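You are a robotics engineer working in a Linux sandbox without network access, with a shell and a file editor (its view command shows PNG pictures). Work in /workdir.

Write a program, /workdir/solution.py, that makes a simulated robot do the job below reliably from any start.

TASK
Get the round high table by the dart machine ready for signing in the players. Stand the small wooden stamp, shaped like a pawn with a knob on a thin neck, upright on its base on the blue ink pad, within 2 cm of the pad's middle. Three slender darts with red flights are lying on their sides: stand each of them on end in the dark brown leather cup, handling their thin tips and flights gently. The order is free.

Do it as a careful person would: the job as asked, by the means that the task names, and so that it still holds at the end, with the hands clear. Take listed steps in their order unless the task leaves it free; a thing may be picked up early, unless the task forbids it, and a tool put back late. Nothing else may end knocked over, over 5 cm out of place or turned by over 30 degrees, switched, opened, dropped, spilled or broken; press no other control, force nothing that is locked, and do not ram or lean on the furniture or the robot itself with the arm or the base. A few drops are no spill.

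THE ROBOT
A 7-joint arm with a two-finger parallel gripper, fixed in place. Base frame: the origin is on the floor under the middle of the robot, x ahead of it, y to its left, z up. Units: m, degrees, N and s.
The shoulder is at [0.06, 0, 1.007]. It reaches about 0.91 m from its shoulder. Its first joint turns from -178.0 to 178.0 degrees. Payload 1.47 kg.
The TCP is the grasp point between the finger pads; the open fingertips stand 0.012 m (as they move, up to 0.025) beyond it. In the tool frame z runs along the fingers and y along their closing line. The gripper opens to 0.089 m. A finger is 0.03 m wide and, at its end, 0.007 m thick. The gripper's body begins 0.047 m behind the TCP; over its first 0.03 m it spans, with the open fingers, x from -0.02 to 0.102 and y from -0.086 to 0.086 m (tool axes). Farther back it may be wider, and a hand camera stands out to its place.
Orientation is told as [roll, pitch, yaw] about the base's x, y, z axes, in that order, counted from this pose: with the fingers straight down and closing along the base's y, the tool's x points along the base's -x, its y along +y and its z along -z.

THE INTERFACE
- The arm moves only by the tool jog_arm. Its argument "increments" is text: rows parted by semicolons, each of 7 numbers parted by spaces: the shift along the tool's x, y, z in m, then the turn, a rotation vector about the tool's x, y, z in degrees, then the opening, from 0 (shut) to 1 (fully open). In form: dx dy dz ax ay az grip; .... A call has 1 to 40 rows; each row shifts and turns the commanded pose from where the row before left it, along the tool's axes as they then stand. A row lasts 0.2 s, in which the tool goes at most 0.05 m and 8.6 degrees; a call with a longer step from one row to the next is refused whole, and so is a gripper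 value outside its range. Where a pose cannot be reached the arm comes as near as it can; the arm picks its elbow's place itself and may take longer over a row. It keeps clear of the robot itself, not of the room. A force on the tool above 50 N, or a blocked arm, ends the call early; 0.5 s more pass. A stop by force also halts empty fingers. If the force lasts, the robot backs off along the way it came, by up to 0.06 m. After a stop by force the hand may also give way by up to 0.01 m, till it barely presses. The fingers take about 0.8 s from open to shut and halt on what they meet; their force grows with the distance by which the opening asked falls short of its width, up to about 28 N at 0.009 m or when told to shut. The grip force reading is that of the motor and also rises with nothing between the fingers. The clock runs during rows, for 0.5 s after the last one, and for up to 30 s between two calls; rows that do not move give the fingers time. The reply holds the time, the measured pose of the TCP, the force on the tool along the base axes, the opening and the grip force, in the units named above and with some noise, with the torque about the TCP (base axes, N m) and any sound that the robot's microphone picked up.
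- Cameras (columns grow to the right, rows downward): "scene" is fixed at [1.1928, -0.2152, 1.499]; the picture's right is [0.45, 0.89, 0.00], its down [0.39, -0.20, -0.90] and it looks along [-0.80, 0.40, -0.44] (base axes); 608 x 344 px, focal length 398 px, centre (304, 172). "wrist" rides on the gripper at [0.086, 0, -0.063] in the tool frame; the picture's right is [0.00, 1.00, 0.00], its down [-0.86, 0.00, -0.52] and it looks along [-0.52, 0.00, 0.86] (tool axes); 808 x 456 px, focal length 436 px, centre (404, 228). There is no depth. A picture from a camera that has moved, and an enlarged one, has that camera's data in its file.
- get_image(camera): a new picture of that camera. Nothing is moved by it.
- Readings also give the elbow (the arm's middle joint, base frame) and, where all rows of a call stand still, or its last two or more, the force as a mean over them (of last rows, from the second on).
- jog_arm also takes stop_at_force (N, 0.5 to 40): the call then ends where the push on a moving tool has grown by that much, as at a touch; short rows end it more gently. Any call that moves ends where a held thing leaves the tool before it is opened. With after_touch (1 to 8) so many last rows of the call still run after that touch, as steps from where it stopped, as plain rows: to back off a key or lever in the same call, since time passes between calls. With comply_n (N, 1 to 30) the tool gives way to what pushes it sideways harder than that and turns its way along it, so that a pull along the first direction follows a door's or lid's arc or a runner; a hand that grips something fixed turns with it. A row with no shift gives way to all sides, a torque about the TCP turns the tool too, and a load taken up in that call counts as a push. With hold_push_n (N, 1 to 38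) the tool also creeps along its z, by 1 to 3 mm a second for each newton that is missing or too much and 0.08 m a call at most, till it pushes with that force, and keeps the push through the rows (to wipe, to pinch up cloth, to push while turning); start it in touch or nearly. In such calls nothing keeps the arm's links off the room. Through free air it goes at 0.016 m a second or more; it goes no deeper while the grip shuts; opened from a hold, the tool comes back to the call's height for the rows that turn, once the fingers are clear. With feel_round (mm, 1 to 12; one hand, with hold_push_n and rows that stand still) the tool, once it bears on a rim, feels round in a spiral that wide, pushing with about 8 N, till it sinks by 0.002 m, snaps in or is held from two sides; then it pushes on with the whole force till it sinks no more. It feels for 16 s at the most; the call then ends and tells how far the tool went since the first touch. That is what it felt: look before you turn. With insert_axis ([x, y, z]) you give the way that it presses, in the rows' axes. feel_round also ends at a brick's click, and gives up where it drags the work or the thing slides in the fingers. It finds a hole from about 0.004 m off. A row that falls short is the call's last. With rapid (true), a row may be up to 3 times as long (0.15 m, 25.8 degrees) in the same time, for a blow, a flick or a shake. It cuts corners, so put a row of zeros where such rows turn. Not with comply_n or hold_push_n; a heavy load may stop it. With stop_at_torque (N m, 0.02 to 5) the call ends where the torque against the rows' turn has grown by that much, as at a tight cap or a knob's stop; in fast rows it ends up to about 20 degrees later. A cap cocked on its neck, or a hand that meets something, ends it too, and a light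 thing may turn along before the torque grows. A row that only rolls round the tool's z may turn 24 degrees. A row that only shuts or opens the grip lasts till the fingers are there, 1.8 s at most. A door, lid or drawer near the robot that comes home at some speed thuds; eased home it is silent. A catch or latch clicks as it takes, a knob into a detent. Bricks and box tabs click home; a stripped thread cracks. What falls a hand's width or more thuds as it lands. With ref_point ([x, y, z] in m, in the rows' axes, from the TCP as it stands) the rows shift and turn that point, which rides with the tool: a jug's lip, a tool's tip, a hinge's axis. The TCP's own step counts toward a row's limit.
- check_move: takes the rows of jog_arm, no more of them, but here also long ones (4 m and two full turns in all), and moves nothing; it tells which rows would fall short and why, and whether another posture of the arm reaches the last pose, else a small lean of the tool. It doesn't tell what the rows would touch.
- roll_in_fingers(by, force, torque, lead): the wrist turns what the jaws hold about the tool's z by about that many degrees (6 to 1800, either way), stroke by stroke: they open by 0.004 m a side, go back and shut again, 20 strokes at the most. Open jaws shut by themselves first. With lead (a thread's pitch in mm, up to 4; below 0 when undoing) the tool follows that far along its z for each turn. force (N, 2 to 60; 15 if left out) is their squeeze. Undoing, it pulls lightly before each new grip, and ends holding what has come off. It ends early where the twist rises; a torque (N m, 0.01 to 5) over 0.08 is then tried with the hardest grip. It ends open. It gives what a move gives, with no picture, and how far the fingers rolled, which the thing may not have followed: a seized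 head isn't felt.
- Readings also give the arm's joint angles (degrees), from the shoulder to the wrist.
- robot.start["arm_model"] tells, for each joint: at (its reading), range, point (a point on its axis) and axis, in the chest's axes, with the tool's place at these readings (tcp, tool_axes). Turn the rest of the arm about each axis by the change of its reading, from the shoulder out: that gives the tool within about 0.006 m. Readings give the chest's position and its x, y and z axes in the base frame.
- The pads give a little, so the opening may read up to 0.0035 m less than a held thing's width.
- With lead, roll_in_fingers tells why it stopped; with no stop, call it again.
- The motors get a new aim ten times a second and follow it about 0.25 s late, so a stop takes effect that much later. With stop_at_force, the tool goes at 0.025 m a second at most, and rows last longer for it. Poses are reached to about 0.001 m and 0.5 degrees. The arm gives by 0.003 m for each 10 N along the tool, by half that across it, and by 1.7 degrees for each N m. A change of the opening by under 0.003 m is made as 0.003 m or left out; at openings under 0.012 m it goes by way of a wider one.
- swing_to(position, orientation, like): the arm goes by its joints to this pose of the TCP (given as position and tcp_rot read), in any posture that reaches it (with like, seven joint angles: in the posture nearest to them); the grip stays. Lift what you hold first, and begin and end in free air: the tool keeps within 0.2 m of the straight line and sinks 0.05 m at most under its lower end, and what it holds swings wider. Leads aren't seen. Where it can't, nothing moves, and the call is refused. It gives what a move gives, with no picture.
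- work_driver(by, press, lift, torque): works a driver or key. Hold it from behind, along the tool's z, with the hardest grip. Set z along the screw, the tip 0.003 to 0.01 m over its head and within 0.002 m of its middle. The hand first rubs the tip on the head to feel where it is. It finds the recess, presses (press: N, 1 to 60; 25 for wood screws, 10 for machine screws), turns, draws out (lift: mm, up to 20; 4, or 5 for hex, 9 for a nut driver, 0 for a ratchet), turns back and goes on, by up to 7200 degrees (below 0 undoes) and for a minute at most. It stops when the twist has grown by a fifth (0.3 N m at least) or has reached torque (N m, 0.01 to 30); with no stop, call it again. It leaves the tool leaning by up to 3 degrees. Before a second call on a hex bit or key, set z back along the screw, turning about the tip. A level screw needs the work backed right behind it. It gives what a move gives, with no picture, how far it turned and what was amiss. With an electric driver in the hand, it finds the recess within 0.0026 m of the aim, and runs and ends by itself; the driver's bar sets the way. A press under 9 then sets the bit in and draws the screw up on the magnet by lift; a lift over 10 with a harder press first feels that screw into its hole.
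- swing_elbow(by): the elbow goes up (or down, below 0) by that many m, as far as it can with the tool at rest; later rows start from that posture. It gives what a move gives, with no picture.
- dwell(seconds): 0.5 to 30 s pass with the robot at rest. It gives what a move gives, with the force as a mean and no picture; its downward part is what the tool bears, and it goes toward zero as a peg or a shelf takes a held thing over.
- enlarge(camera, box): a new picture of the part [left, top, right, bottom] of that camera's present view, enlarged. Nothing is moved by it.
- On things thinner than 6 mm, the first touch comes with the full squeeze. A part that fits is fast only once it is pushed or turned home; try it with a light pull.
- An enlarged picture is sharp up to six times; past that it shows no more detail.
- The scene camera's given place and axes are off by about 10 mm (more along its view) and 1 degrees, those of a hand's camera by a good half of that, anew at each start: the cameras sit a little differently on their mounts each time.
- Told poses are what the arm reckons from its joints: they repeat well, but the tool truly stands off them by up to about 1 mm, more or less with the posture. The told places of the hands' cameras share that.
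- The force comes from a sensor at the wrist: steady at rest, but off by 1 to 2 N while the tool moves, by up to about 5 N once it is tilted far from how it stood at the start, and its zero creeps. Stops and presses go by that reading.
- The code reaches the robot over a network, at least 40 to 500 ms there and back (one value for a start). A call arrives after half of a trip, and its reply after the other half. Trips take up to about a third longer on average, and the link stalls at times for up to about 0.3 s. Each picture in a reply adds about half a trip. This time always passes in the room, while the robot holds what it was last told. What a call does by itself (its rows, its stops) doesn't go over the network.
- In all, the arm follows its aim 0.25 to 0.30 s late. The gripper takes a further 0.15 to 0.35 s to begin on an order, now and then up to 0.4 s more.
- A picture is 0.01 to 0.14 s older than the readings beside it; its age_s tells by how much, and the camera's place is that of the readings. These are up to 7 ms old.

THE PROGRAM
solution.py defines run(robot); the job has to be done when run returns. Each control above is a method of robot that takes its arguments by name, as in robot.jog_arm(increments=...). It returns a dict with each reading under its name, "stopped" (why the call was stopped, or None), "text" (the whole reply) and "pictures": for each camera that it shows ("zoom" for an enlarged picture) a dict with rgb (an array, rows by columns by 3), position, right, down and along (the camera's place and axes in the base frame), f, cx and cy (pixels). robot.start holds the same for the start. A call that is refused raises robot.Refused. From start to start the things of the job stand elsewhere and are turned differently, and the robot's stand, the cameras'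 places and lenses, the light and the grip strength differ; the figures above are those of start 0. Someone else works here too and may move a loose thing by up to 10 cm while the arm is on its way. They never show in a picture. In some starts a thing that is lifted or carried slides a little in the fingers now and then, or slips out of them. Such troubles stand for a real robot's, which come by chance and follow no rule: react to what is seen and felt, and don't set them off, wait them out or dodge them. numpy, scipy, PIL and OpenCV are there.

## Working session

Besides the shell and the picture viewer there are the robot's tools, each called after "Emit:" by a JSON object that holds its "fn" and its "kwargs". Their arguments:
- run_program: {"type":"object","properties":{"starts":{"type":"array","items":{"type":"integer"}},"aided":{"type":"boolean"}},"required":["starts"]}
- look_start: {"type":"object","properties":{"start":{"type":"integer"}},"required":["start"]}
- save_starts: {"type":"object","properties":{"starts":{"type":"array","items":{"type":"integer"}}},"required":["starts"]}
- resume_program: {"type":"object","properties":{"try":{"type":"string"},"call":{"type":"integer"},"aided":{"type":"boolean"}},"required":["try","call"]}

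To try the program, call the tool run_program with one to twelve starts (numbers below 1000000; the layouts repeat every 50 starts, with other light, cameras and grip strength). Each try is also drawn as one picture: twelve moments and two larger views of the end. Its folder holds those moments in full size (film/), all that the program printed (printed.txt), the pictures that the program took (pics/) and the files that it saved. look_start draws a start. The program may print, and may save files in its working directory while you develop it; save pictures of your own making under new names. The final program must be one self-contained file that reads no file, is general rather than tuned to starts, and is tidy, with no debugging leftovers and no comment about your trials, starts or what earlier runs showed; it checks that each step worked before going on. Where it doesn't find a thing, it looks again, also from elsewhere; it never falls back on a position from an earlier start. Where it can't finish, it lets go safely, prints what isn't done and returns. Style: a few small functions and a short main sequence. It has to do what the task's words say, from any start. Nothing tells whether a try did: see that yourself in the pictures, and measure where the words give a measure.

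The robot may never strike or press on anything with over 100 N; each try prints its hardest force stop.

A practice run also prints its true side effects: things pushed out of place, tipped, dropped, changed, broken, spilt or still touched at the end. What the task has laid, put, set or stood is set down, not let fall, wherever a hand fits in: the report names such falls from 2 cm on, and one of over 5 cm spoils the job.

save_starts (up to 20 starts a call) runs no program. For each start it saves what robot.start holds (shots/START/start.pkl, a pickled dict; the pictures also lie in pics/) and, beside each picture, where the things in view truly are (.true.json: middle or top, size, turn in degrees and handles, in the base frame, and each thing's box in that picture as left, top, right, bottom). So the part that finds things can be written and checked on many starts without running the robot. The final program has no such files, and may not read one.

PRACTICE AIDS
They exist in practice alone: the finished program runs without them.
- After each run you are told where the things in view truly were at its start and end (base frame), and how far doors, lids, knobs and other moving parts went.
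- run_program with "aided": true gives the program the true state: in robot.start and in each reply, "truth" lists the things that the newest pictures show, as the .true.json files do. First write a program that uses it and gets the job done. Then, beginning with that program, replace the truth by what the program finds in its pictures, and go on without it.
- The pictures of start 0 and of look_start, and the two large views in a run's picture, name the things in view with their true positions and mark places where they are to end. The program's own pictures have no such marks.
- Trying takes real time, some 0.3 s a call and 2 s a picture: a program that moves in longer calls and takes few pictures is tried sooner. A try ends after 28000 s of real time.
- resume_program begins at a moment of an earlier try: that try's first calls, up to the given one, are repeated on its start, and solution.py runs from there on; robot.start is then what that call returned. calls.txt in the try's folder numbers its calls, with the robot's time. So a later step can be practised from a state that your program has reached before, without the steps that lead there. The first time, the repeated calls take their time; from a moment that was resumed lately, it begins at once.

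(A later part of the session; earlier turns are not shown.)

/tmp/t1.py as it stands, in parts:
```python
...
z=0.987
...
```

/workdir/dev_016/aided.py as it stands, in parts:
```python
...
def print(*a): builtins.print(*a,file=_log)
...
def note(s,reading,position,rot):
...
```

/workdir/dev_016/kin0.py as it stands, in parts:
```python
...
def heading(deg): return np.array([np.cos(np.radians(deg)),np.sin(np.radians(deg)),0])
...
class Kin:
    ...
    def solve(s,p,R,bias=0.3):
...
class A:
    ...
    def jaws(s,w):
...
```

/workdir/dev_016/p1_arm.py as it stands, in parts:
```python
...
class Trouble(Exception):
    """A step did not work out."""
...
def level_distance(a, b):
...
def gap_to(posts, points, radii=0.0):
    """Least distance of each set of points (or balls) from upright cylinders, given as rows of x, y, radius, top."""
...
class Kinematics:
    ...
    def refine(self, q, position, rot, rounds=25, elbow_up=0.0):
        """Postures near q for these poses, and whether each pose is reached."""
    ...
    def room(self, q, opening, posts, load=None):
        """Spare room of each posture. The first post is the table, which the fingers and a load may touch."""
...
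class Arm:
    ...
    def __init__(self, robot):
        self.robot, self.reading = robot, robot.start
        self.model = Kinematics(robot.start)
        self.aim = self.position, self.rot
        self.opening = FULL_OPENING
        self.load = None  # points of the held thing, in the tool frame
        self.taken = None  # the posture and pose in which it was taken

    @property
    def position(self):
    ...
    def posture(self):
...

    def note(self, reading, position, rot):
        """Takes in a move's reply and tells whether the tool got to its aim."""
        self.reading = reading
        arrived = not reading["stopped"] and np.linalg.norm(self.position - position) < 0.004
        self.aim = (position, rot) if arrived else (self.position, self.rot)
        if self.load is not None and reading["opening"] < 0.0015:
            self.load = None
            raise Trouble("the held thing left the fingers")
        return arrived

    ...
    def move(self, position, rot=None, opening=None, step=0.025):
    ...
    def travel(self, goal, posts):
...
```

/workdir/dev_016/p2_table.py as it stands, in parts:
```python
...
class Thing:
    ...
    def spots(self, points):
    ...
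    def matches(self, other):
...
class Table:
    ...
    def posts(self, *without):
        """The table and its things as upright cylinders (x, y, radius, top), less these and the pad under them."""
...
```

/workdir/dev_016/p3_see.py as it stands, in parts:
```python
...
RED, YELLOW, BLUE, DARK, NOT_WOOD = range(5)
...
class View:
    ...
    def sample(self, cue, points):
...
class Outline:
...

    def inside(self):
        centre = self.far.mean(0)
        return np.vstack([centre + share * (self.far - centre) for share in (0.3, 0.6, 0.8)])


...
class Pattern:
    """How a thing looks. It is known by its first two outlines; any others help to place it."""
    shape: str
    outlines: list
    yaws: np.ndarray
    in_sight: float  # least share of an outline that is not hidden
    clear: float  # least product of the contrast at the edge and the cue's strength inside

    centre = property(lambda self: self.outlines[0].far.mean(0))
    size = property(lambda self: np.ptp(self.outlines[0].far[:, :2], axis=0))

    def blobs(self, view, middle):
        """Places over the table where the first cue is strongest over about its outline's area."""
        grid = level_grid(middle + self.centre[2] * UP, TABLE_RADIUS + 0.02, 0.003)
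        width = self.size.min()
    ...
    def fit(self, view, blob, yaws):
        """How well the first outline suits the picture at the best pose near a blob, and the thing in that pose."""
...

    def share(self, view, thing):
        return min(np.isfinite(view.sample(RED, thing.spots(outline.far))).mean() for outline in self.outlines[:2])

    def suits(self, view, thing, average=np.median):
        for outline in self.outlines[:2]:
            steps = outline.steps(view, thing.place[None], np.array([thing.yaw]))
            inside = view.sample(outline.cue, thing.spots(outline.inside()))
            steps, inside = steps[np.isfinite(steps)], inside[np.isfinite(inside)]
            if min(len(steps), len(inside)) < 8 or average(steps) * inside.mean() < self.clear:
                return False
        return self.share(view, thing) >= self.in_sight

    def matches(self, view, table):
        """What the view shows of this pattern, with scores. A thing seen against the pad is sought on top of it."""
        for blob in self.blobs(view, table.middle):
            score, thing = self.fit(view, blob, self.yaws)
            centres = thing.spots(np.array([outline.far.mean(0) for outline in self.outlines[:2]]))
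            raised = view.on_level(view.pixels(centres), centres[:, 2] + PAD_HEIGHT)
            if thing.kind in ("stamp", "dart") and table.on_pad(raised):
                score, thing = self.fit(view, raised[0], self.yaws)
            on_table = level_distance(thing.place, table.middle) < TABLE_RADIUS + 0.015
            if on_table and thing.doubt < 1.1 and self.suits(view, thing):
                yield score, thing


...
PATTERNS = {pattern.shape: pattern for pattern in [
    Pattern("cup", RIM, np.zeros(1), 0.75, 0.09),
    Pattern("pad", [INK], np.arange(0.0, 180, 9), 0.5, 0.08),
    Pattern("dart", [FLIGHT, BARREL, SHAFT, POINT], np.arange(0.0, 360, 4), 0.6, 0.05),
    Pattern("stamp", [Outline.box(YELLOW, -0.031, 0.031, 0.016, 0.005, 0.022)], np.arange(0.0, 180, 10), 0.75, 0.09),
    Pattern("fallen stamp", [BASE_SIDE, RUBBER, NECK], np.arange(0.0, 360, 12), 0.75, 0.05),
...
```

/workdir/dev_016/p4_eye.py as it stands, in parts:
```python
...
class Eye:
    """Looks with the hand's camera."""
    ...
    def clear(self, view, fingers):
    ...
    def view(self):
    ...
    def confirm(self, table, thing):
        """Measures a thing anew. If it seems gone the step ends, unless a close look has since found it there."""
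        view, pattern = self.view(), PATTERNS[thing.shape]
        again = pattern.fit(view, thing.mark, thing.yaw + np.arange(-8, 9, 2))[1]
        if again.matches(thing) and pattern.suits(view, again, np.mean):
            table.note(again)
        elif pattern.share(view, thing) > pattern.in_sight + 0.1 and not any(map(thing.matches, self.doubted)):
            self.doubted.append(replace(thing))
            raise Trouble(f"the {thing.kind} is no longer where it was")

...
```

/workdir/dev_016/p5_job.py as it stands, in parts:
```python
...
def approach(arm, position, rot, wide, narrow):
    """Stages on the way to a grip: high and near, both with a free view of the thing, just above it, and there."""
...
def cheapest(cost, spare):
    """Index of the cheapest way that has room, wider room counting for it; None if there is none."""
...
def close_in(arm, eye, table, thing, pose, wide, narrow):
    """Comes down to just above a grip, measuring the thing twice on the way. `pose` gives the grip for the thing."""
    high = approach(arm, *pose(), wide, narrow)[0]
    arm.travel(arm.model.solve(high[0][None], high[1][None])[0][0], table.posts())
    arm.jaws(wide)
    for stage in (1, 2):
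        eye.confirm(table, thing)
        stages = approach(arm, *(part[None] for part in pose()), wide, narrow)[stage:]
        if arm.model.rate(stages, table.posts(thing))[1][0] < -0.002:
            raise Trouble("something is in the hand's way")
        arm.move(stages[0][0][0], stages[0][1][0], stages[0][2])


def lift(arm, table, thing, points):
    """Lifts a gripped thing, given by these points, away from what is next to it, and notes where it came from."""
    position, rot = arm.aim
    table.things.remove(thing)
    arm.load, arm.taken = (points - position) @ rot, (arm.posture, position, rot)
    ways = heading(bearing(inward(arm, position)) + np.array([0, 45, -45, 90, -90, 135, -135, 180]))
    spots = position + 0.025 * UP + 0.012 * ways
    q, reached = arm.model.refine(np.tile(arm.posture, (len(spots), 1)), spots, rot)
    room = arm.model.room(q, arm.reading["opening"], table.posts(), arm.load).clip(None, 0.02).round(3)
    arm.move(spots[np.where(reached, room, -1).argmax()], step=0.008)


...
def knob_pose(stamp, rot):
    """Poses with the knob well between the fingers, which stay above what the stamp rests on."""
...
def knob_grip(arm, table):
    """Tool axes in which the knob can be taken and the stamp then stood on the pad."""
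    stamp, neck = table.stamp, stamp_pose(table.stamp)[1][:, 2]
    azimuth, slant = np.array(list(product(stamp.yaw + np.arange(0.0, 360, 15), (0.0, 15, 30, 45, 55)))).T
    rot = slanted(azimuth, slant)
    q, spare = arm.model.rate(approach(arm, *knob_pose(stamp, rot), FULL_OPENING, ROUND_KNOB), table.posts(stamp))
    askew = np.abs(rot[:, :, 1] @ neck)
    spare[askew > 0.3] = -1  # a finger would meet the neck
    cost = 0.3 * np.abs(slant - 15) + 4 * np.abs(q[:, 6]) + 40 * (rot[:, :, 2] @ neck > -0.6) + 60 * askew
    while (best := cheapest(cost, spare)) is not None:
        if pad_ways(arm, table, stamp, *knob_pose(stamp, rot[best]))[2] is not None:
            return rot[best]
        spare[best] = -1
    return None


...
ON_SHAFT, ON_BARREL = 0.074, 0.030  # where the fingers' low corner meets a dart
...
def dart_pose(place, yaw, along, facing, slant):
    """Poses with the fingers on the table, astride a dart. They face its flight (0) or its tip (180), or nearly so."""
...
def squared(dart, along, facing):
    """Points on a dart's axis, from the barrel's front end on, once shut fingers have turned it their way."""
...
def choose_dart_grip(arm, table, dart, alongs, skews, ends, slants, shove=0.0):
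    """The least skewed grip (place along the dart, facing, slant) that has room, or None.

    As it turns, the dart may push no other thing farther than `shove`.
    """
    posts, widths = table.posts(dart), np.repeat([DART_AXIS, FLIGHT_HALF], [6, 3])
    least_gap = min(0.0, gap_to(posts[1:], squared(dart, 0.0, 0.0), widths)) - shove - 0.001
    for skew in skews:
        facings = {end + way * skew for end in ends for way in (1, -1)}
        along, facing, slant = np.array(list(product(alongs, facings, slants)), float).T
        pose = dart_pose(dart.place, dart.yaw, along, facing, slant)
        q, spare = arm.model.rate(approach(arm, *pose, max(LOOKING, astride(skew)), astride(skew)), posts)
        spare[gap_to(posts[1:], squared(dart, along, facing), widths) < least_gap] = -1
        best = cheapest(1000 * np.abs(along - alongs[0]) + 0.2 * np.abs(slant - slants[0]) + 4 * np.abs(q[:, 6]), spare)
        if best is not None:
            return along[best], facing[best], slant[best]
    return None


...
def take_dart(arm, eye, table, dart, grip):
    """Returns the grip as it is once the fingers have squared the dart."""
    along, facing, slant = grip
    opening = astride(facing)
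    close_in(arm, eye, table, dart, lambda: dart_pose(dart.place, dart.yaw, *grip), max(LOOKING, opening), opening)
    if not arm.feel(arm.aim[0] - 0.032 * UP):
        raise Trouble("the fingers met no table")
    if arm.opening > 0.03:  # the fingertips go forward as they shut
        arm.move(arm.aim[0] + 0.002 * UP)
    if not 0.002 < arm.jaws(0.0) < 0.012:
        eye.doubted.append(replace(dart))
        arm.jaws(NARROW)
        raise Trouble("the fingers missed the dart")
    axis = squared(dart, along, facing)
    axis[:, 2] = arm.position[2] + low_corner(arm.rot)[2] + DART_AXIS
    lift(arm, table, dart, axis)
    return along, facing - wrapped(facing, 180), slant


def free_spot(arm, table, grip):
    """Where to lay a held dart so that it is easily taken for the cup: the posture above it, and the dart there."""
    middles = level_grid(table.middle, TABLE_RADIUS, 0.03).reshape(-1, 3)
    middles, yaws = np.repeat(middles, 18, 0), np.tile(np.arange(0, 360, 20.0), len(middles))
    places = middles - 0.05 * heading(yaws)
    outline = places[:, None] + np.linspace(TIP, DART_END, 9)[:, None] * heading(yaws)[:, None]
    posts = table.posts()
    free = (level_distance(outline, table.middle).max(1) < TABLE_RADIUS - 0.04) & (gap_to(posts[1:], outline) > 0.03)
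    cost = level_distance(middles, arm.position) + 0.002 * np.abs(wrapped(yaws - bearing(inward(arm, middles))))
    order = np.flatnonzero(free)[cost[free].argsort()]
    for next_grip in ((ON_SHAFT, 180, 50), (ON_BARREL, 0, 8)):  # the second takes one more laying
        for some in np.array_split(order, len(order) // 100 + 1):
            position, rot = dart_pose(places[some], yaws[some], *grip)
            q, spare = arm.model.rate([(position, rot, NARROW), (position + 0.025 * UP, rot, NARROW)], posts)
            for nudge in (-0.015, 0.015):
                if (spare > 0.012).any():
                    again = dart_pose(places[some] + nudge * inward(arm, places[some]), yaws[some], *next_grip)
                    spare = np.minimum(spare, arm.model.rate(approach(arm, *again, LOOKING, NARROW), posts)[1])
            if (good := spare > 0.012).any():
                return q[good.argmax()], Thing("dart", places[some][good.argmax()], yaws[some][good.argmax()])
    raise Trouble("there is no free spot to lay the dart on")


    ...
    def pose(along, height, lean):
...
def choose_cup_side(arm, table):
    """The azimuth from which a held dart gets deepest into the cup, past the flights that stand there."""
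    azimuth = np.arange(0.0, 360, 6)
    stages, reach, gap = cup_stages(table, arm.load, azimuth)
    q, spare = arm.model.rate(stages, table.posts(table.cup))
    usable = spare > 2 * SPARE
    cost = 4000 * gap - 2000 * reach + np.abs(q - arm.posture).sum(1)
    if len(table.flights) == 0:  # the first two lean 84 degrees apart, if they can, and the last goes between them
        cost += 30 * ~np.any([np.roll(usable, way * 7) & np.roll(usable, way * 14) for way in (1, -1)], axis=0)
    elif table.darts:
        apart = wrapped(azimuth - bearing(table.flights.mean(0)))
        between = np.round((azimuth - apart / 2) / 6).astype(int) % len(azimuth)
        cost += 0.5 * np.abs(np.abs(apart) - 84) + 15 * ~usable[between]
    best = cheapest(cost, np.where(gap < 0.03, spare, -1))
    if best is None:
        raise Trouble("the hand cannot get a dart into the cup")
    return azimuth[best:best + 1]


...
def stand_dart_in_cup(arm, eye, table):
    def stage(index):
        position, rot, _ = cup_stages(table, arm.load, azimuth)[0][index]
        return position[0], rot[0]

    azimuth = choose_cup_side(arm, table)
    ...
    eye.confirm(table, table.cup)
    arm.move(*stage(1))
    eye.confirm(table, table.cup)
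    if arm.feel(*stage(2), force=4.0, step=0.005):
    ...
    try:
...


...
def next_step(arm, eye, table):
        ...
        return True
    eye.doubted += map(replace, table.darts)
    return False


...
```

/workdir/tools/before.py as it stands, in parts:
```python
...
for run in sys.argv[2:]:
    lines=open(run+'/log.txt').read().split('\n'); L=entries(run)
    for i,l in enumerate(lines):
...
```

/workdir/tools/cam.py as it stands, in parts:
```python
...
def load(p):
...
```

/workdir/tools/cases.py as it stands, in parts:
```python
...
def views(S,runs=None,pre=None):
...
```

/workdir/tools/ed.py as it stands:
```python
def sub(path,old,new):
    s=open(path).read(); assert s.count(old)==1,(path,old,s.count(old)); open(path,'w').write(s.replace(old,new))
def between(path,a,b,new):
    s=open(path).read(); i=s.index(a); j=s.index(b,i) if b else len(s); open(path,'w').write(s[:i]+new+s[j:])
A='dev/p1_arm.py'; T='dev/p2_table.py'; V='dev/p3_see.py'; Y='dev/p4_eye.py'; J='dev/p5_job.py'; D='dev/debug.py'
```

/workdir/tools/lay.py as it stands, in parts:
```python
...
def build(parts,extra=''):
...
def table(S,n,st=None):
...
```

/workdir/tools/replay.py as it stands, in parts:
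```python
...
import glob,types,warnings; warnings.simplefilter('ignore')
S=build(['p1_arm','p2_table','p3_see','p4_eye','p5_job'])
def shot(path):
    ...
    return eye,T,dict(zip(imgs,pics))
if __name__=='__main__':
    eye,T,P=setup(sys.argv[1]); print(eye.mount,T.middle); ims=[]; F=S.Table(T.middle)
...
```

```bash
cd /workdir; cat tools/cases.py; cat > /tmp/e.py <<'E'
import sys; sys.path.insert(0,'tools')
from ed import *
sub(V,'''    def inside(self):
        centre = self.far.mean(0)
        return np.vstack([centre + share * (self.far - centre) for share in (0.3, 0.6, 0.8)])
''','''    def share(self, view, thing):
        """How much of it is not hidden."""
        return np.isfinite(view.sample(RED, thing.spots(self.far))).mean()

    def contrast(self, view, thing, average):
        """The step at the edge times the cue's strength inside."""
        centre = self.far.mean(0)
        within = np.vstack([centre + share * (self.far - centre) for share in (0.3, 0.6, 0.8)])
        inside = view.sample(self.cue, thing.spots(within))
        steps = self.steps(view, thing.place[None], np.array([thing.yaw]))
        steps, inside = steps[np.isfinite(steps)], inside[np.isfinite(inside)]
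        return average(steps) * inside.mean() if min(len(steps), len(inside)) >= 8 else 0.0
''')
between(V,'''    def share(self, view, thing):
        return min(np.isfinite''','''    def matches(self, view, table):''','''    def share(self, view, thing):
        return min(outline.share(view, thing) for outline in self.outlines[:2])

    def suits(self, view, thing, average=np.median):
        contrast = min(outline.contrast(view, thing, average) for outline in self.outlines[:2])
        return contrast >= self.clear and self.share(view, thing) >= self.in_sight

''')
sub(V,"    clear: float  # least product of the contrast at the edge and the cue's strength inside","    clear: float  # least contrast of an outline")
between(Y,'''        if again.matches(thing) and pattern.suits(view, again, np.mean):''','''            self.doubted.append(replace(thing))''','''        in_sight = [each for each in pattern.outlines[:2] if each.share(view, thing) > pattern.in_sight + 0.1]
        gone = any(not again.matches(thing) or each.contrast(view, again, np.mean) < pattern.clear for each in in_sight)
        if again.matches(thing) and pattern.suits(view, again, np.mean):
            table.note(again)
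        elif gone and not any(map(thing.matches, self.doubted)):
''')
E
python /tmp/e.py; grep -n "inside()" dev/*.py tools/*.py
```

```text
import sys,time; sys.path.insert(0,'/workdir/tools')
from data import *
import glob,pickle,warnings; warnings.simplefilter('ignore')
M=pickle.load(open('/workdir/tools/truemounts.pkl','rb'))
def views(S,runs=None,pre=None):
    for run in runs or sorted(glob.glob('runs/00[789]*')+glob.glob('runs/0[1-9]*')):
        if not os.path.exists(run+'/log.pkl'): continue
        L=entries(run)
        if not L or L[0]['reading'].get('truth') is None: continue
        mount=M[run][0] if run in M else L[-1]['mount']
        mid=L[-1].get('middle'); mid=middle(S,run) if mid is None else mid*[1,1,0]+[0,0,0.987]
        for n,e in enumerate(L):
            if 'pic' not in e or (pre and not pre(run,n,e)): continue
            p=pic(e['pic']); v=S.View.of(p).remounted(mount); pos,r=tool(S,e['arm'])
            fingers=[pos+np.vstack([h,h-[0,0,0.02]])@r.T for h in np.split(S.finger_points(e['arm']['opening']),2)]
            yield run,n,e,p,v.without(fingers,12),truth(S,e['reading']['truth']),mid
tools/cuefull.py:16:        print(a,'err %.1f share %.2f'%(1000*S.level_distance(f.mark,t.mark),P.share(v,f)),[(round(float(np.nanmedian(s:=o.steps(v,f.place[None],np.array([f.yaw])))),2),round(float(np.nanmean(s)),2),round(float(np.nanmean(v.sample(o.cue,f.spots(o.inside())))),2)) for o in P.outlines[:2]],P.suits(v,f))
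tools/t_cl.py:18:                ins=[v.sample(o.cue,s.spots(o.inside())) for o in P.outlines]; ed=P.edges(v,s)
tools/t_cup2.py:16:            r['q']=min(np.nanmedian(o.steps(v,s[0].place[None],np.zeros(1)))*np.nanmean(v.sample(o.cue,s[0].spots(o.inside()))) for o in P.outlines[:2])
tools/t_cup3.py:27:        ins=[w.sample(3,th.spots(o.inside())) for o in P.outlines]
tools/t_marg.py:24:                rows.append(dict(name=name,tag=run[-2:]+e['tag']+str(n),d=d,a=a if name not in('cup','token') else 0,st=pat.edges(v,th),ins=[v.sample(o.cue,th.place+o.inside()@th.axes.T) for o in pat.outlines],share=pat.share(v,th)))
tools/t_stamp.py:13:            st=o.steps(v,f.place[None],np.array([f.yaw])); ins=np.nanmean(v.sample(o.cue,f.spots(o.inside())))
```

```bash
cd /workdir; cat > tools/t_conf.py <<'E'
from cases import *
from multiprocessing import Pool
import re,types,collections
S=build(['p1_arm','p2_table','p3_see','p4_eye','p5_job'])
def verdict(v,th):
    eye=S.Eye(None); eye.view=lambda:v; T=S.Table(np.zeros(3),[th]); P=S.PATTERNS[th.shape]
    again=P.fit(v,th.mark,th.yaw+np.arange(-8,9,2))[1]
    old=not(again.matches(th) and P.suits(v,again,np.mean)) and P.share(v,th)>P.in_sight+0.1
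    try: eye.confirm(T,th); new=False
    except S.Trouble: new=True
    return bool(old),new
def one(run):
    if not os.path.exists(run+'/log.txt'): return []
    L=open(run+'/log.txt').read().split('\n'); C={}; k=0
    for a,b in zip(L,L[1:]):
        m=re.match(r'\s+pic (\d+)',a); c=re.match(r'\s+confirm ([a-z ]+) \[([^\]]*)\]',b)
        if m and c: C[int(m.group(1))]=(c.group(1),np.array(c.group(2).split(),float))
    out=[]; rng=np.random.default_rng(1)
    for run,n,e,p,v,tr,mid in views(S,[run],lambda r,n,e:n in C):
        shape,place=C[n]; ts=[t for k,t in tr if t.shape==shape and S.level_distance(t.place,place)<0.008]
        if not ts: continue
        t=ts[0]; second=n-1 in C and C[n-1][0]==shape
        out.append((shape,second,'same',*verdict(v,S.replace(t,place=t.place+np.r_[rng.normal(0,0.001,2),0],doubt=0.3)),run[5:]+':%d'%n))
        out.append((shape,second,'moved',*verdict(v,S.replace(t,place=t.place+rng.uniform(0.017,0.03)*S.heading(rng.uniform(0,360)),doubt=0.3)),run[5:]+':%d'%n))
    return out
if __name__=='__main__':
    R=sum(Pool(2).map(one,sorted(glob.glob('runs/009*')+glob.glob('runs/01*')),1),[])
    for key in sorted({r[:3] for r in R}):
        X=[r for r in R if r[:3]==key]; print(key,len(X),'old',sum(r[3] for r in X),'new',sum(r[4] for r in X),[r[5] for r in X if r[4]][:12] if key[2]=='same' else '')
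E
time python tools/t_conf.py
```

```text
('cup', False, 'moved') 84 old 76 new 80 
('cup', False, 'same') 84 old 0 new 0 []
('cup', True, 'moved') 84 old 48 new 50 
('cup', True, 'same') 84 old 0 new 0 []
('dart', False, 'moved') 165 old 105 new 153 
('dart', False, 'same') 165 old 1 new 1 ['016_start47:34']
('dart', True, 'moved') 159 old 86 new 146 
('dart', True, 'same') 159 old 0 new 0 []
('pad', False, 'moved') 27 old 27 new 27 
('pad', False, 'same') 27 old 0 new 0 []
('stamp', False, 'moved') 27 old 25 new 25 
('stamp', False, 'same') 27 old 0 new 0 []
('stamp', True, 'moved') 27 old 27 new 27 
('stamp', True, 'same') 27 old 0 new 0 []
real	0m27.825s
user	0m52.609s
sys	0m0.542s
```

```bash
cd /workdir; for th in 0.6 0.45; do sed -i "s/if each.share(view, thing) > [a-z_.0-9+ ]*\]/if each.share(view, thing) > $th]/" dev/p4_eye.py; grep -n "in_sight =" dev/p4_eye.py; python tools/t_conf.py; done
```

```text
62:        in_sight = [each for each in pattern.outlines[:2] if each.share(view, thing) > 0.6]
('cup', False, 'moved') 84 old 76 new 84 
('cup', False, 'same') 84 old 0 new 0 []
('cup', True, 'moved') 84 old 48 new 79 
('cup', True, 'same') 84 old 0 new 0 []
('dart', False, 'moved') 165 old 105 new 153 
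('dart', False, 'same') 165 old 1 new 1 ['016_start47:34']
('dart', True, 'moved') 159 old 86 new 147 
('dart', True, 'same') 159 old 0 new 0 []
('pad', False, 'moved') 27 old 27 new 27 
('pad', False, 'same') 27 old 0 new 0 []
('stamp', False, 'moved') 27 old 25 new 27 
('stamp', False, 'same') 27 old 0 new 0 []
('stamp', True, 'moved') 27 old 27 new 27 
('stamp', True, 'same') 27 old 0 new 0 []
62:        in_sight = [each for each in pattern.outlines[:2] if each.share(view, thing) > 0.45]
('cup', False, 'moved') 84 old 76 new 84 
('cup', False, 'same') 84 old 0 new 0 []
('cup', True, 'moved') 84 old 48 new 84 
('cup', True, 'same') 84 old 0 new 0 []
('dart', False, 'moved') 165 old 105 new 153 
('dart', False, 'same') 165 old 1 new 1 ['016_start47:34']
('dart', True, 'moved') 159 old 86 new 147 
('dart', True, 'same') 159 old 0 new 0 []
('pad', False, 'moved') 27 old 27 new 27 
('pad', False, 'same') 27 old 0 new 0 []
('stamp', False, 'moved') 27 old 25 new 27 
('stamp', False, 'same') 27 old 0 new 0 []
('stamp', True, 'moved') 27 old 27 new 27 
('stamp', True, 'same') 27 old 0 new 0 []
```

```bash
cd /workdir; sed -i "s/if each.share(view, thing) > 0.45\]/if each.share(view, thing) > 0.5]/" dev/p4_eye.py; cat > /tmp/e.py <<'E'
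import sys; sys.path.insert(0,'tools')
from ed import *
sub(A,'''        self.taken = None  # the posture and pose in which it was taken
''','''        self.taken = None  # the posture and pose in which it was taken
        self.tried = []  # poses that steps have made for
''')
sub(A,'''    def note(self, reading, position, rot):''','''    def worth_trying(self, position, rot):
        """For many poses: whether the hand has made for it, or for one like it, less than twice."""
        alike = [(np.linalg.norm(position - old, axis=1) < 0.015) & (np.linalg.norm(rot - axes, axis=(1, 2)) < 0.3)
                 for old, axes in self.tried]
        return np.sum(alike, axis=0) < 2

    def note(self, reading, position, rot):''')
between(J,'''    high = approach(arm, *pose(), wide, narrow)[0]''','''def lift(''','''    arm.tried.append(pose())
    high = approach(arm, *pose(), wide, narrow)[0]
    arm.travel(arm.model.solve(high[0][None], high[1][None])[0][0], table.posts())
    arm.jaws(wide)
    for stage in (1, 2):
        eye.confirm(table, thing)
        stages, q = approach(arm, *pose(), wide, narrow)[stage:], arm.posture[None]
        for position, rot, opening in stages:
            q = arm.model.refine(q, position, rot)[0]
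            if arm.model.room(q, opening, table.posts(thing))[0] < -0.002:
                raise Trouble("something is in the hand's way")
        arm.move(*stages[0])


''')
sub(J,'''    spare[askew > 0.3] = -1  # a finger would meet the neck
''','''    spare[askew > 0.3] = -1  # a finger would meet the neck
    spare[~arm.worth_trying(*knob_pose(stamp, rot))] = -1
''')
sub(J,'''        spare[gap_to(posts[1:], squared(dart, along, facing), widths) < least_gap] = -1
''','''        spare[(gap_to(posts[1:], squared(dart, along, facing), widths) < least_gap) | ~arm.worth_trying(*pose)] = -1
''')
sub(J,'''    if not 0.002 < arm.jaws(0.0) < 0.012:
''','''    thinnest, thickest = (0.003, 0.005) if along == ON_SHAFT else (0.002, 0.012)
    if not thinnest < arm.jaws(0.0) < thickest:
''')
sub(J,'''    best = cheapest(cost, np.where(gap < 0.03, spare, -1))''','''    best = cheapest(cost, np.where((gap < 0.03) & arm.worth_trying(*stages[2][:2]), spare, -1))''')
sub(J,'''        arm.move(*stage(1))
        raise Trouble("the dart met''','''        arm.tried.append(stage(2))
        arm.move(*stage(1))
        raise Trouble("the dart met''')
E
python /tmp/e.py; python - <<'E'
import numpy as np
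a=np.zeros(4); print(~(np.sum([],axis=0)<2)); a[~(np.sum([],axis=0)<2)]=-1; print(a, (a>1)|~(np.sum([],axis=0)<2))
E
python /tmp/t1.py | grep grip; ./build.sh debug; awk 'length>120' dev/p*.py
```

```text
False
[0. 0. 0. 0.] [False False False False]
cup grip (np.float64(0.074), np.float64(180.0), np.float64(50.0)) any (np.float64(0.03), np.float64(180.0), np.float64(20.0))
cup grip (np.float64(0.074), np.float64(180.0), np.float64(50.0)) any (np.float64(0.03), np.float64(180.0), np.float64(20.0))
cup grip (np.float64(0.074), np.float64(180.0), np.float64(50.0)) any (np.float64(0.03), np.float64(180.0), np.float64(20.0))
cup grip (np.float64(0.074), np.float64(180.0), np.float64(50.0)) any (np.float64(0.03), np.float64(180.0), np.float64(20.0))
cup grip (np.float64(0.074), np.float64(180.0), np.float64(50.0)) any (np.float64(0.03), np.float64(180.0), np.float64(20.0))
1214 solution.py
```

```bash
cd /workdir; cat > /tmp/e.py <<'E'
import sys; sys.path.insert(0,'tools')
from ed import *
sub(J,'''            for nudge in (-0.015, 0.015):
''','''            spare[~arm.worth_trying(*dart_pose(places[some], yaws[some], *next_grip))] = -1
            for nudge in (-0.015, 0.015):
''')
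sub(J,'''    eye.doubted += map(replace, table.darts)
''','''    eye.doubted += map(replace, table.darts)
    arm.tried.clear()
''')
E
python /tmp/e.py; ./build.sh debug; awk 'length>120' dev/p*.py; sed -n 70,90p dev/debug.py; python tools/t_stuck.py | head -3
```

```text
1216 solution.py
    except Exception:
        import traceback; log(traceback.format_exc()); raise
480 9
2 0 2 ['cup 347 pad 252 reach 0.70', 'cup 332 pad 227 reach 0.68']
9 11 1 ['cup 6 pad 164 reach 0.45']
```

Emit:
{"fn": "run_program", "kwargs": {"starts": [942962,697154], "aided": true}}

```text
start 942962: the program ran to its end; ended at 465 s after 257 calls; force stops 0; side effects: none; picture: runs/018_start942962/film.png
truly, at the start (base frame, m): rubber stamp middle [0.535, 0.249, 1.026], turned -135.0 degrees; ink pad middle [0.602, 0.357, 0.994], turned -31.0 degrees; soft-tip dart middle [0.739, 0.27, 0.992], turned -53.0 degrees; dice cup middle [0.607, 0.053, 1.032], turned -96.0 degrees; soft-tip dart middle [0.686, 0.183, 0.992], turned -130.0 degrees; soft-tip dart middle [0.771, 0.104, 0.992], turned -54.0 degrees
truly, at the end (base frame, m): rubber stamp middle [0.598, 0.349, 1.039], turned -157.0 degrees; ink pad middle [0.602, 0.357, 0.994], turned -31.0 degrees; soft-tip dart middle [0.623, 0.047, 1.052], turned -23.0 degrees; dice cup middle [0.608, 0.053, 1.032], turned -95.0 degrees; soft-tip dart middle [0.618, 0.072, 1.051], turned 51.0 degrees; soft-tip dart middle [0.632, 0.044, 1.052], turned -16.0 degrees
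Starting the step anew: the held thing left the fingers.
Starting the step anew: the fingers missed the dart.
Done.

start 697154: the program ran to its end; ended at 341 s after 215 calls; force stops 0; side effects: none; picture: runs/018_start697154/film.png
truly, at the start (base frame, m): rubber stamp middle [0.547, 0.374, 1.026], turned -135.0 degrees; ink pad middle [0.505, 0.443, 0.994], turned -135.0 degrees; soft-tip dart middle [0.543, 0.282, 0.992], turned -132.0 degrees; dice cup middle [0.491, 0.081, 1.032], turned -42.0 degrees; soft-tip dart middle [0.671, 0.347, 0.992], turned 61.0 degrees; soft-tip dart middle [0.721, 0.288, 0.992], turned -142.0 degrees
truly, at the end (base frame, m): rubber stamp middle [0.505, 0.443, 1.039], turned -135.0 degrees; ink pad middle [0.505, 0.443, 0.994], turned -135.0 degrees; soft-tip dart middle [0.509, 0.06, 1.052], turned -31.0 degrees; dice cup middle [0.492, 0.081, 1.032], turned -42.0 degrees; soft-tip dart middle [0.511, 0.09, 1.051], turned 16.0 degrees; soft-tip dart middle [0.503, 0.066, 1.052], turned -47.0 degrees
Starting the step anew: the held thing left the fingers.
Done.
```

```bash
cd /workdir; grep -E "^[A-Z]|confirm|left the tool" runs/018_start942962/log.txt | cut -c1-170; echo; grep -E "^[A-Z]|left the tool" runs/018_start697154/log.txt | grep -v -E "SURVEY|TABLE" | cut -c1-170
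```

```text
CAL [-2.8  4.2 -4. ] [ 0.41  0.03 -0.37] [0.592  0.24   0.9869]
SURVEY
TABLE ['pad', 'dart', 'dart', 'dart', 'token', 'stamp', 'cup'] in_cup 0 flights 0 stands False cpu 18
TAKE STAMP [0.534 0.249 0.987] stamp [ 0.22  0.13 -0.97]
    confirm stamp [0.534 0.249 0.987] 46 d0.26 e0.6
    confirm stamp [0.535 0.249 0.987] 46 d0.18 e0.2
SET_STAMP_ON_PAD
    confirm pad [0.602 0.357 0.987] 150 d0.20 e0.1
SURVEY
TABLE ['pad', 'dart', 'dart', 'dart', 'token', 'stamp', 'cup'] in_cup 0 flights 0 stands True cpu 22
TAKE DART [0.736 0.154 0.987] 306 [ 0.03  0.   30.  ]
    confirm dart [0.735 0.153 0.987] 307 d0.34 e1.0
    confirm dart [0.735 0.153 0.987] 307 d0.34 e1.0
LAY_DART_ANEW
      60 swi t108.9 [0.657, 0.1412, 1.1574] F[2.1, -0.7, 1.6] o0.0 q[22, 31, -1, 46, -20, 98, 109] the held thing left the tool; the commanded pose is now the  heard: thu
PRINT Starting the step anew: the held thing left the fingers.
SURVEY
TABLE ['pad', 'dart', 'dart', 'dart', 'token', 'stamp', 'cup'] in_cup 0 flights 0 stands True cpu 28
TAKE DART [0.622 0.217 0.987] 327 [3.e-02 0.e+00 4.e+01]
    confirm dart [0.624 0.215 0.987] 327 d0.40 e1.3
    confirm dart [0.623 0.214 0.987] 327 d0.29 e0.5
LAY_DART_ANEW
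SURVEY
TABLE ['pad', 'dart', 'dart', 'dart', 'token', 'stamp', 'cup'] in_cup 0 flights 0 stands True cpu 34
TAKE DART [0.54  0.183 0.987] 222 [7.4e-02 1.8e+02 5.0e+01]
    confirm dart [0.539 0.182 0.987] 222 d0.32 e1.0
    confirm dart [0.54  0.183 0.987] 222 d0.18 e0.3
CUP SIDE [342.] [array([0.021]), array([0.001])]
    confirm cup [0.608 0.053 0.987] 3 d0.25 e1.1
    confirm cup [0.608 0.053 0.987] 3 d0.25 e1.1
LEAVE_CUP
SURVEY
TABLE ['pad', 'dart', 'dart', 'token', 'stamp', 'cup'] in_cup 1 flights 156 stands True cpu 38
TAKE DART [0.721 0.234 0.987] 231 [3.0e-02 1.8e+02 2.0e+01]
    confirm dart [0.723 0.233 0.987] 230 d0.30 e0.6
    confirm dart [0.723 0.233 0.987] 230 d0.30 e0.6
LAY_DART_ANEW
SURVEY
TABLE ['pad', 'dart', 'dart', 'token', 'stamp', 'cup'] in_cup 1 flights 156 stands True cpu 43
TAKE DART [0.76  0.183 0.987] 181 [7.4e-02 1.8e+02 5.0e+01]
    confirm dart [0.762 0.181 0.987] 181 d0.32 e1.2
    confirm dart [0.764 0.18  0.987] 180 d0.18 e1.2
CUP SIDE [66.] [array([0.021]), array([0.001])]
    confirm cup [0.608 0.053 0.987] 3 d0.25 e1.1
    confirm cup [0.608 0.053 0.987] 3 d0.25 e1.1
LEAVE_CUP
SURVEY
TABLE ['pad', 'dart', 'token', 'stamp', 'cup'] in_cup 2 flights 307 stands True cpu 48
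TAKE DART [0.756 0.38  0.987] 295 [3.00e-02 1.35e+02 4.00e+01]
    confirm dart [0.756 0.38  0.987] 295 d0.49 e2.7
    confirm dart [0.756 0.38  0.987] 295 d0.49 e2.7
PRINT Starting the step anew: the fingers missed the dart.
SURVEY
TABLE ['pad', 'dart', 'token', 'stamp', 'cup'] in_cup 2 flights 305 stands True cpu 53
TAKE DART [0.767 0.382 0.987] 273 [3.0e-02 1.5e+02 4.0e+01]
    confirm dart [0.767 0.382 0.987] 273 d0.47 e1.4
    confirm dart [0.767 0.382 0.987] 273 d0.47 e1.4
LAY_DART_ANEW
SURVEY
TABLE ['pad', 'dart', 'token', 'stamp', 'cup'] in_cup 2 flights 301 stands True cpu 57
TAKE DART [0.779 0.365 0.987] 224 [7.4e-02 1.8e+02 4.5e+01]
    confirm dart [0.779 0.364 0.987] 224 d0.31 e1.8
    confirm dart [0.779 0.365 0.987] 224 d0.17 e1.4
CUP SIDE [342.] [array([0.0189]), array([0.001])]
    confirm cup [0.609 0.053 0.987] 2 d0.25 e0.6
    confirm cup [0.609 0.053 0.987] 2 d0.25 e0.6
LEAVE_CUP
SURVEY
TABLE ['pad', 'token', 'stamp', 'cup'] in_cup 3 flights 349 stands True cpu 61
PRINT Done.

CAL [-0.9 -2.7 -8.4] [ 0.08  0.26 -0.14] [0.6    0.24   0.9858]
TAKE STAMP [0.547 0.375 0.986] stamp [ 0.18  0.18 -0.97]
SET_STAMP_ON_PAD
TAKE DART [0.584 0.329 0.986] 228 [7.4e-02 1.8e+02 4.5e+01]
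CUP SIDE [300.] [array([0.021]), array([0.001])]
LEAVE_CUP
TAKE DART [0.641 0.295 0.986] 60 [ 0.03  0.   20.  ]
LAY_DART_ANEW
TAKE DART [0.592 0.302 0.986] 181 [7.4e-02 1.8e+02 5.0e+01]
CUP SIDE [24.] [array([0.021]), array([0.001])]
LEAVE_CUP
TAKE DART [0.771 0.326 0.986] 218 [3.0e-02 1.8e+02 3.0e+01]
LAY_DART_ANEW
TAKE DART [0.8   0.302 0.986] 181 [7.4e-02 1.8e+02 5.0e+01]
CUP SIDE [300.] [array([0.0199]), array([0.001])]
      172 swi t275.4 [0.658, 0.2581, 1.0886] F[-0.5, 0.3, 2.7] o0.0 q[26, 11, 5, 99, -45, 43, 32] the held thing left the tool; the commanded pose is now the  err [ 29.7 
PRINT Starting the step anew: the held thing left the fingers.
TAKE DART [0.757 0.272 0.986] 178 [7.4e-02 1.8e+02 5.0e+01]
CUP SIDE [300.] [array([0.0206]), array([0.001])]
LEAVE_CUP
PRINT Done.
```

View /workdir/runs/018_start942962/film.png

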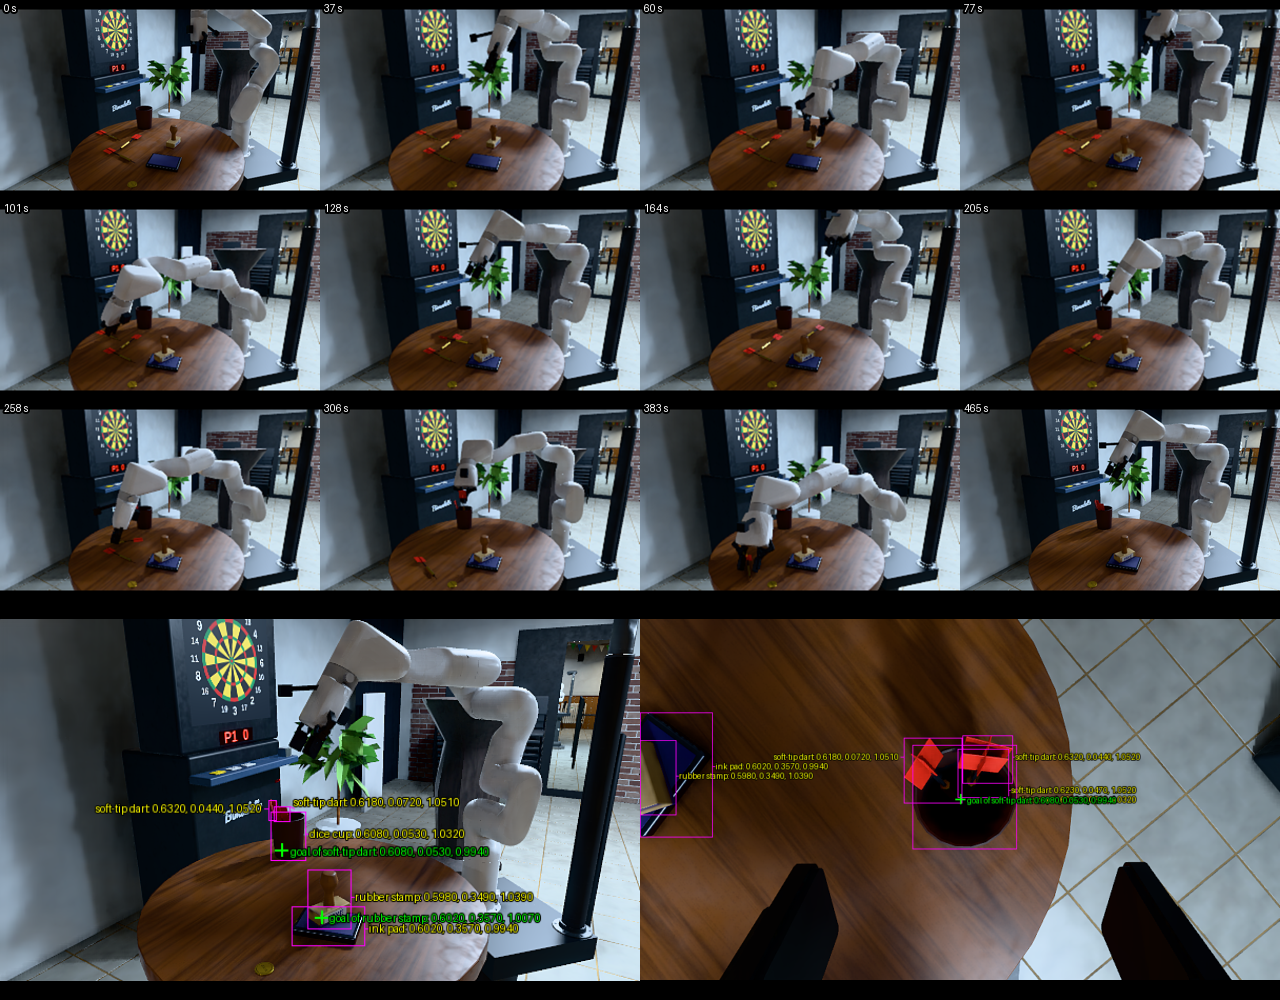

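```bash
cd /workdir; cat > /tmp/t3.py <<'E'
import pickle,sys,numpy as np
L=pickle.load(open(sys.argv[1]+'/log.pkl','rb')); last={}
for n,e in enumerate(L):
    for t in e['reading'].get('truth') or []:
        k=t['name'].split()[-1]
        if k in('dart',): continue
        c=np.array(t['centre'])
        if k in last and np.linalg.norm(c-last[k][0])>0.0015: print(k,'call',last[k][1],'->',e['call'],last[k][0],c,t['yaw'])
        last[k]=(c,e['call'])
E
python /tmp/t3.py runs/018_start942962
```

```text
stamp call 30 -> 36 [0.535 0.249 1.026] [0.562 0.349 1.073] -151.0
stamp call 36 -> 43 [0.562 0.349 1.073] [0.598 0.349 1.039] -157.0
```

```bash
cd /workdir; grep -n -A32 "^TAKE STAMP" runs/018_start942962/log.txt | cut -c1-210; grep -B2 -A14 "TAKE DART \[0.756 0.38" runs/018_start942962/log.txt | cut -c1-210
```

```text
41:TAKE STAMP [0.534 0.249 0.987] stamp [ 0.22  0.13 -0.97]
42-      26 swi t54.7 [0.4706, 0.2151, 1.1938] F[0.3, 0.8, -0.8] o0.0887 q[25, -12, 2, 97, 1, 80, -4]  err [-0.2  1.   0.5]
43-      27 jog t55.8 [0.4711, 0.2141, 1.1936] F[0.7, -0.2, -0.7] o0.0887 q[25, -12, 1, 96, 1, 80, -4]  err [0.3 0.  0.3]
44-   pic 9 call 28
45-    confirm stamp [0.534 0.249 0.987] 46 d0.26 e0.6
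46-      29 jog t58.1 [0.5151, 0.2376, 1.0837] F[0.4, 0.0, -0.4] o0.0887 q[25, -5, 2, 108, 1, 62, -4]  err [0.  0.3 0.4]
47-   pic 10 call 30
48-    confirm stamp [0.535 0.249 0.987] 46 d0.18 e0.2
49-      31 jog t60.0 [0.5342, 0.2484, 1.0557] F[0.7, -0.3, -0.9] o0.0599 q[25, -1, 2, 108, 1, 58, -4]  err [0.6 0.2 0.4]
50-      32 jog t62.3 [0.534, 0.2492, 1.0434] F[0.2, -0.1, -0.7] o0.0599 q[25, -1, 2, 110, 1, 56, -4]  err [0.4 1.  0.1]
51-      33 jog t64.1 [0.5341, 0.2491, 1.0439] F[0.2, 0.1, -0.6] o0.0275 q[25, -1, 2, 110, 1, 56, -4]  err [0.5 0.9 0.6]
52-      34 jog t65.7 [0.5236, 0.243, 1.0685] F[0.7, 0.0, -1.0] o0.0284 q[25, -3, 2, 109, 1, 60, -4]  err [0.7 0.4 0.2]
53-SET_STAMP_ON_PAD
54-      35 swi t67.4 [0.5621, 0.3491, 1.0907] F[0.3, -0.5, -1.2] o0.0275 q[36, 16, 1, 81, -6, 69, 24]  err [ 0.4  0.8 -0.6]
55-   pic 11 call 36
56-    confirm pad [0.602 0.357 0.987] 150 d0.20 e0.1
57-      37 jog t69.5 [0.6005, 0.3559, 1.0927] F[0.5, -0.4, 0.0] o0.0272 q[35, 24, 1, 69, -6, 73, 22]  err [ 0.3 -0.7  1.4]
58-      38 jog t70.9 [0.6001, 0.3563, 1.0926] F[0.9, -0.4, -0.1] o0.0272 q[35, 24, 1, 69, -6, 73, 22] stopped in row 3: the force on the tool changed by as much a err [-0.1 -0.3 54.3]
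59-      39 jog t73.0 [0.6001, 0.3563, 1.0926] F[0.5, -0.2, -0.8] o0.0599 q[35, 24, 1, 69, -6, 73, 22]  err [0. 0. 0.]
60-      40 jog t74.5 [0.5876, 0.3538, 1.1399] F[0.7, 0.2, -1.6] o0.0599 q[35, 24, 1, 61, -6, 81, 22]  err [ 0.1  0.7 -1. ]
61-SURVEY
62-      41 swi t76.5 [0.4361, 0.1697, 1.329] F[1.3, 0.3, -0.8] o0.0599 q[24, -23, 0, 90, 0, 82, 0]  err [0.1 0.1 0.5]
63-      42 jog t78.3 [0.4362, 0.1698, 1.3286] F[1.0, -0.3, -0.9] o0.0887 q[24, -23, 0, 90, 0, 82, 0]  err [0.2 0.2 0.1]
64-   pic 12 call 43
65-    seen cup[0.608 0.054 0 d0.51]e1.1
66-    seen pad[0.599 0.360 150 d0.77]e3.9 pad[0.600 0.361 153 d0.80]e4.8
67-    seen stamp[0.596 0.352 26 d0.57]e3.7 stamp[0.290 0.179 101 d0.52]e352.2!!
68-      44 swi t82.1 [0.6463, 0.264, 1.3233] F[1.5, -0.4, -1.5] o0.0887 q[24, 24, 1, 39, 0, 81, 0]  err [ 0.3 -0.4 -0.3]
69-   pic 13 call 45
70-    seen pad[0.600 0.355 150 d0.79]e2.7
71-    seen dart[0.700 0.319 309 d0.47]e2.3 dart[0.729 0.230 229 d0.49]e2.1 dart[0.736 0.154 306 d0.71]e1.8
72-    seen stamp[0.596 0.349 26 d0.45]e2.5 stamp[0.596 0.350 26 d0.45]e2.3
73-    seen token[0.711 0.429 5 d0.52]e0.5
    seen cup[0.608 0.053 2 d0.25]e0.4
TABLE ['pad', 'dart', 'token', 'stamp', 'cup'] in_cup 2 flights 307 stands True cpu 48
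TAKE DART [0.756 0.38  0.987] 295 [3.00e-02 1.35e+02 4.00e+01]
      182 swi t336.0 [0.6355, 0.1637, 1.1976] F[0.3, 0.3, -1.0] o0.0884 q[11, 5, 0, 84, 17, 64, -30]  err [-0.2  0.3  0. ]
      183 swi t337.7 [0.7044, 0.2786, 1.1663] F[0.2, -0.1, -0.3] o0.0884 q[14, 31, 0, 55, 34, 72, -60]  err [-0.2 -0.2  0.4]
      184 jog t339.2 [0.7044, 0.2787, 1.1661] F[-0.4, 0.2, -0.7] o0.0524 q[14, 31, 0, 55, 34, 72, -60]  err [-0.2 -0.1  0.2]
   pic 50 call 185
    confirm dart [0.756 0.38  0.987] 295 d0.49 e2.7
      186 jog t341.8 [0.7493, 0.3008, 1.0555] F[-0.5, 0.1, -0.8] o0.0524 q[14, 41, 2, 57, 35, 61, -66]  err [-0.2 -0.1 -0.4]
   pic 51 call 187
    confirm dart [0.756 0.38  0.987] 295 d0.49 e2.7
      188 jog t343.8 [0.7671, 0.3487, 1.0283] F[0.1, 0.3, 0.2] o0.0524 q[18, 53, 2, 42, 32, 62, -60]  err [-0.2 -0.4  0.4]
      189 jog t346.7 [0.7674, 0.3481, 1.014] F[-0.2, 0.2, 0.3] o0.0527 q[18, 52, 2, 46, 33, 60, -62] stopped in row 11: the force on the tool changed by as much  err [ 0.1 -1.  18.1]
      190 jog t347.7 [0.7671, 0.3481, 1.0162] F[0.1, 0.1, -0.4] o0.0524 q[18, 52, 2, 45, 33, 60, -62]  err [-0.3  0.   0.2]
      191 jog t349.3 [0.7672, 0.3479, 1.0245] F[-1.6, -0.5, 7.1] o0.0 q[18, 51, 2, 45, 33, 60, -62]  err [-0.2 -0.2  8.5]
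      192 jog t351.3 [0.7672, 0.348, 1.0238] F[0.0, -0.1, -0.2] o0.018 q[18, 51, 2, 45, 33, 60, -62]  err [ 0.   0.1 -0.7]
PRINT Starting the step anew: the fingers missed the dart.
```

```bash
cd /workdir; cat > /tmp/t4.py <<'E'
import glob,re,collections,numpy as np
R=collections.defaultdict(list)
for f in sorted(glob.glob('runs/01*/log.txt')+glob.glob('runs/00[789]*/log.txt')):
    L=open(f).read().split('\n'); ctx=''
    F=np.array([[float(x) for x in m.group(1).split(',')] for l in L if (m:=re.search(r' F\[([^\]]*)\]',l)) and 'swi' in l][:20])
    sd=np.diff(F,axis=0).std() if len(F)>5 else 0
    for i,l in enumerate(L):
        if re.match(r'[A-Z]',l) and not l.startswith('PRINT'): ctx=' '.join(l.split()[:2]) if l.startswith(('TAKE','CUP')) else l.split()[0]
        if 'stopped in row' in l:
            e=re.search(r'err \[([^\]]*)\]',l); row=re.search(r'row (\d+)',l).group(1)
            if e: R[ctx].append((round(float(e.group(1).split()[2])),int(row),f[5:-8],round(sd,2)))
for k,v in R.items():
    print(k,len(v),sorted(collections.Counter(x[0] for x in v).items())); v.sort(); print('    ',v[-6:])
E
python /tmp/t4.py
```

```text
SET_STAMP_ON_PAD 45 [(17, 2), (18, 37), (19, 3), (21, 1), (33, 1), (54, 1)]
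     [(19, 20, '011_start53', np.float64(0.26)), (19, 20, '012_start69', np.float64(0.33)), (19, 20, '013_start38', np.float64(0.3)), (21, 19, '011_start53', np.float64(0.26)), (33, 3, '010_start53', np.float64(0.31)), (54, 3, '018_start942962', np.float64(0.56))]
TAKE DART 278 [(-50, 1), (-38, 1), (-1, 1), (0, 6), (5, 5), (10, 4), (11, 12), (12, 38), (13, 16), (14, 6), (17, 3), (18, 10), (19, 22), (20, 50), (21, 46), (22, 45), (23, 8), (24, 3), (30, 1)]
     [(23, 8, '013_start35', np.float64(0.26)), (23, 8, '016_start47', np.float64(0.29)), (24, 6, '012_start77', np.float64(0.28)), (24, 7, '012_start77', np.float64(0.28)), (24, 7, '012_start77', np.float64(0.28)), (30, 3, '011_start53', np.float64(0.26))]
LAY_DART_ANEW 87 [(8, 4), (9, 5), (10, 27), (11, 12), (12, 28), (13, 5), (14, 3), (17, 1), (21, 1), (22, 1)]
     [(14, 13, '013_start85', np.float64(0.33)), (14, 13, '016_start47', np.float64(0.29)), (14, 14, '012_start77', np.float64(0.28)), (17, 11, '010_start59', np.float64(0.25)), (21, 10, '013_start38', np.float64(0.3)), (22, 8, '013_start85', np.float64(0.33))]
CUP SIDE 52 [(-1, 2), (0, 21), (1, 20), (2, 6), (3, 1), (4, 1), (33, 1)]
     [(2, 23, '013_start34', np.float64(0.31)), (2, 23, '013_start39', np.float64(0.36)), (2, 23, '013_start85', np.float64(0.33)), (3, 23, '013_start33', np.float64(0.45)), (4, 23, '015_start48', np.float64(0.27)), (33, 7, '012_start73', np.float64(0.51))]
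PUT_BACK 2 [(10, 2)]
     [(10, 15, '011_start53', np.float64(0.26)), (10, 16, '011_start53', np.float64(0.26))]
```

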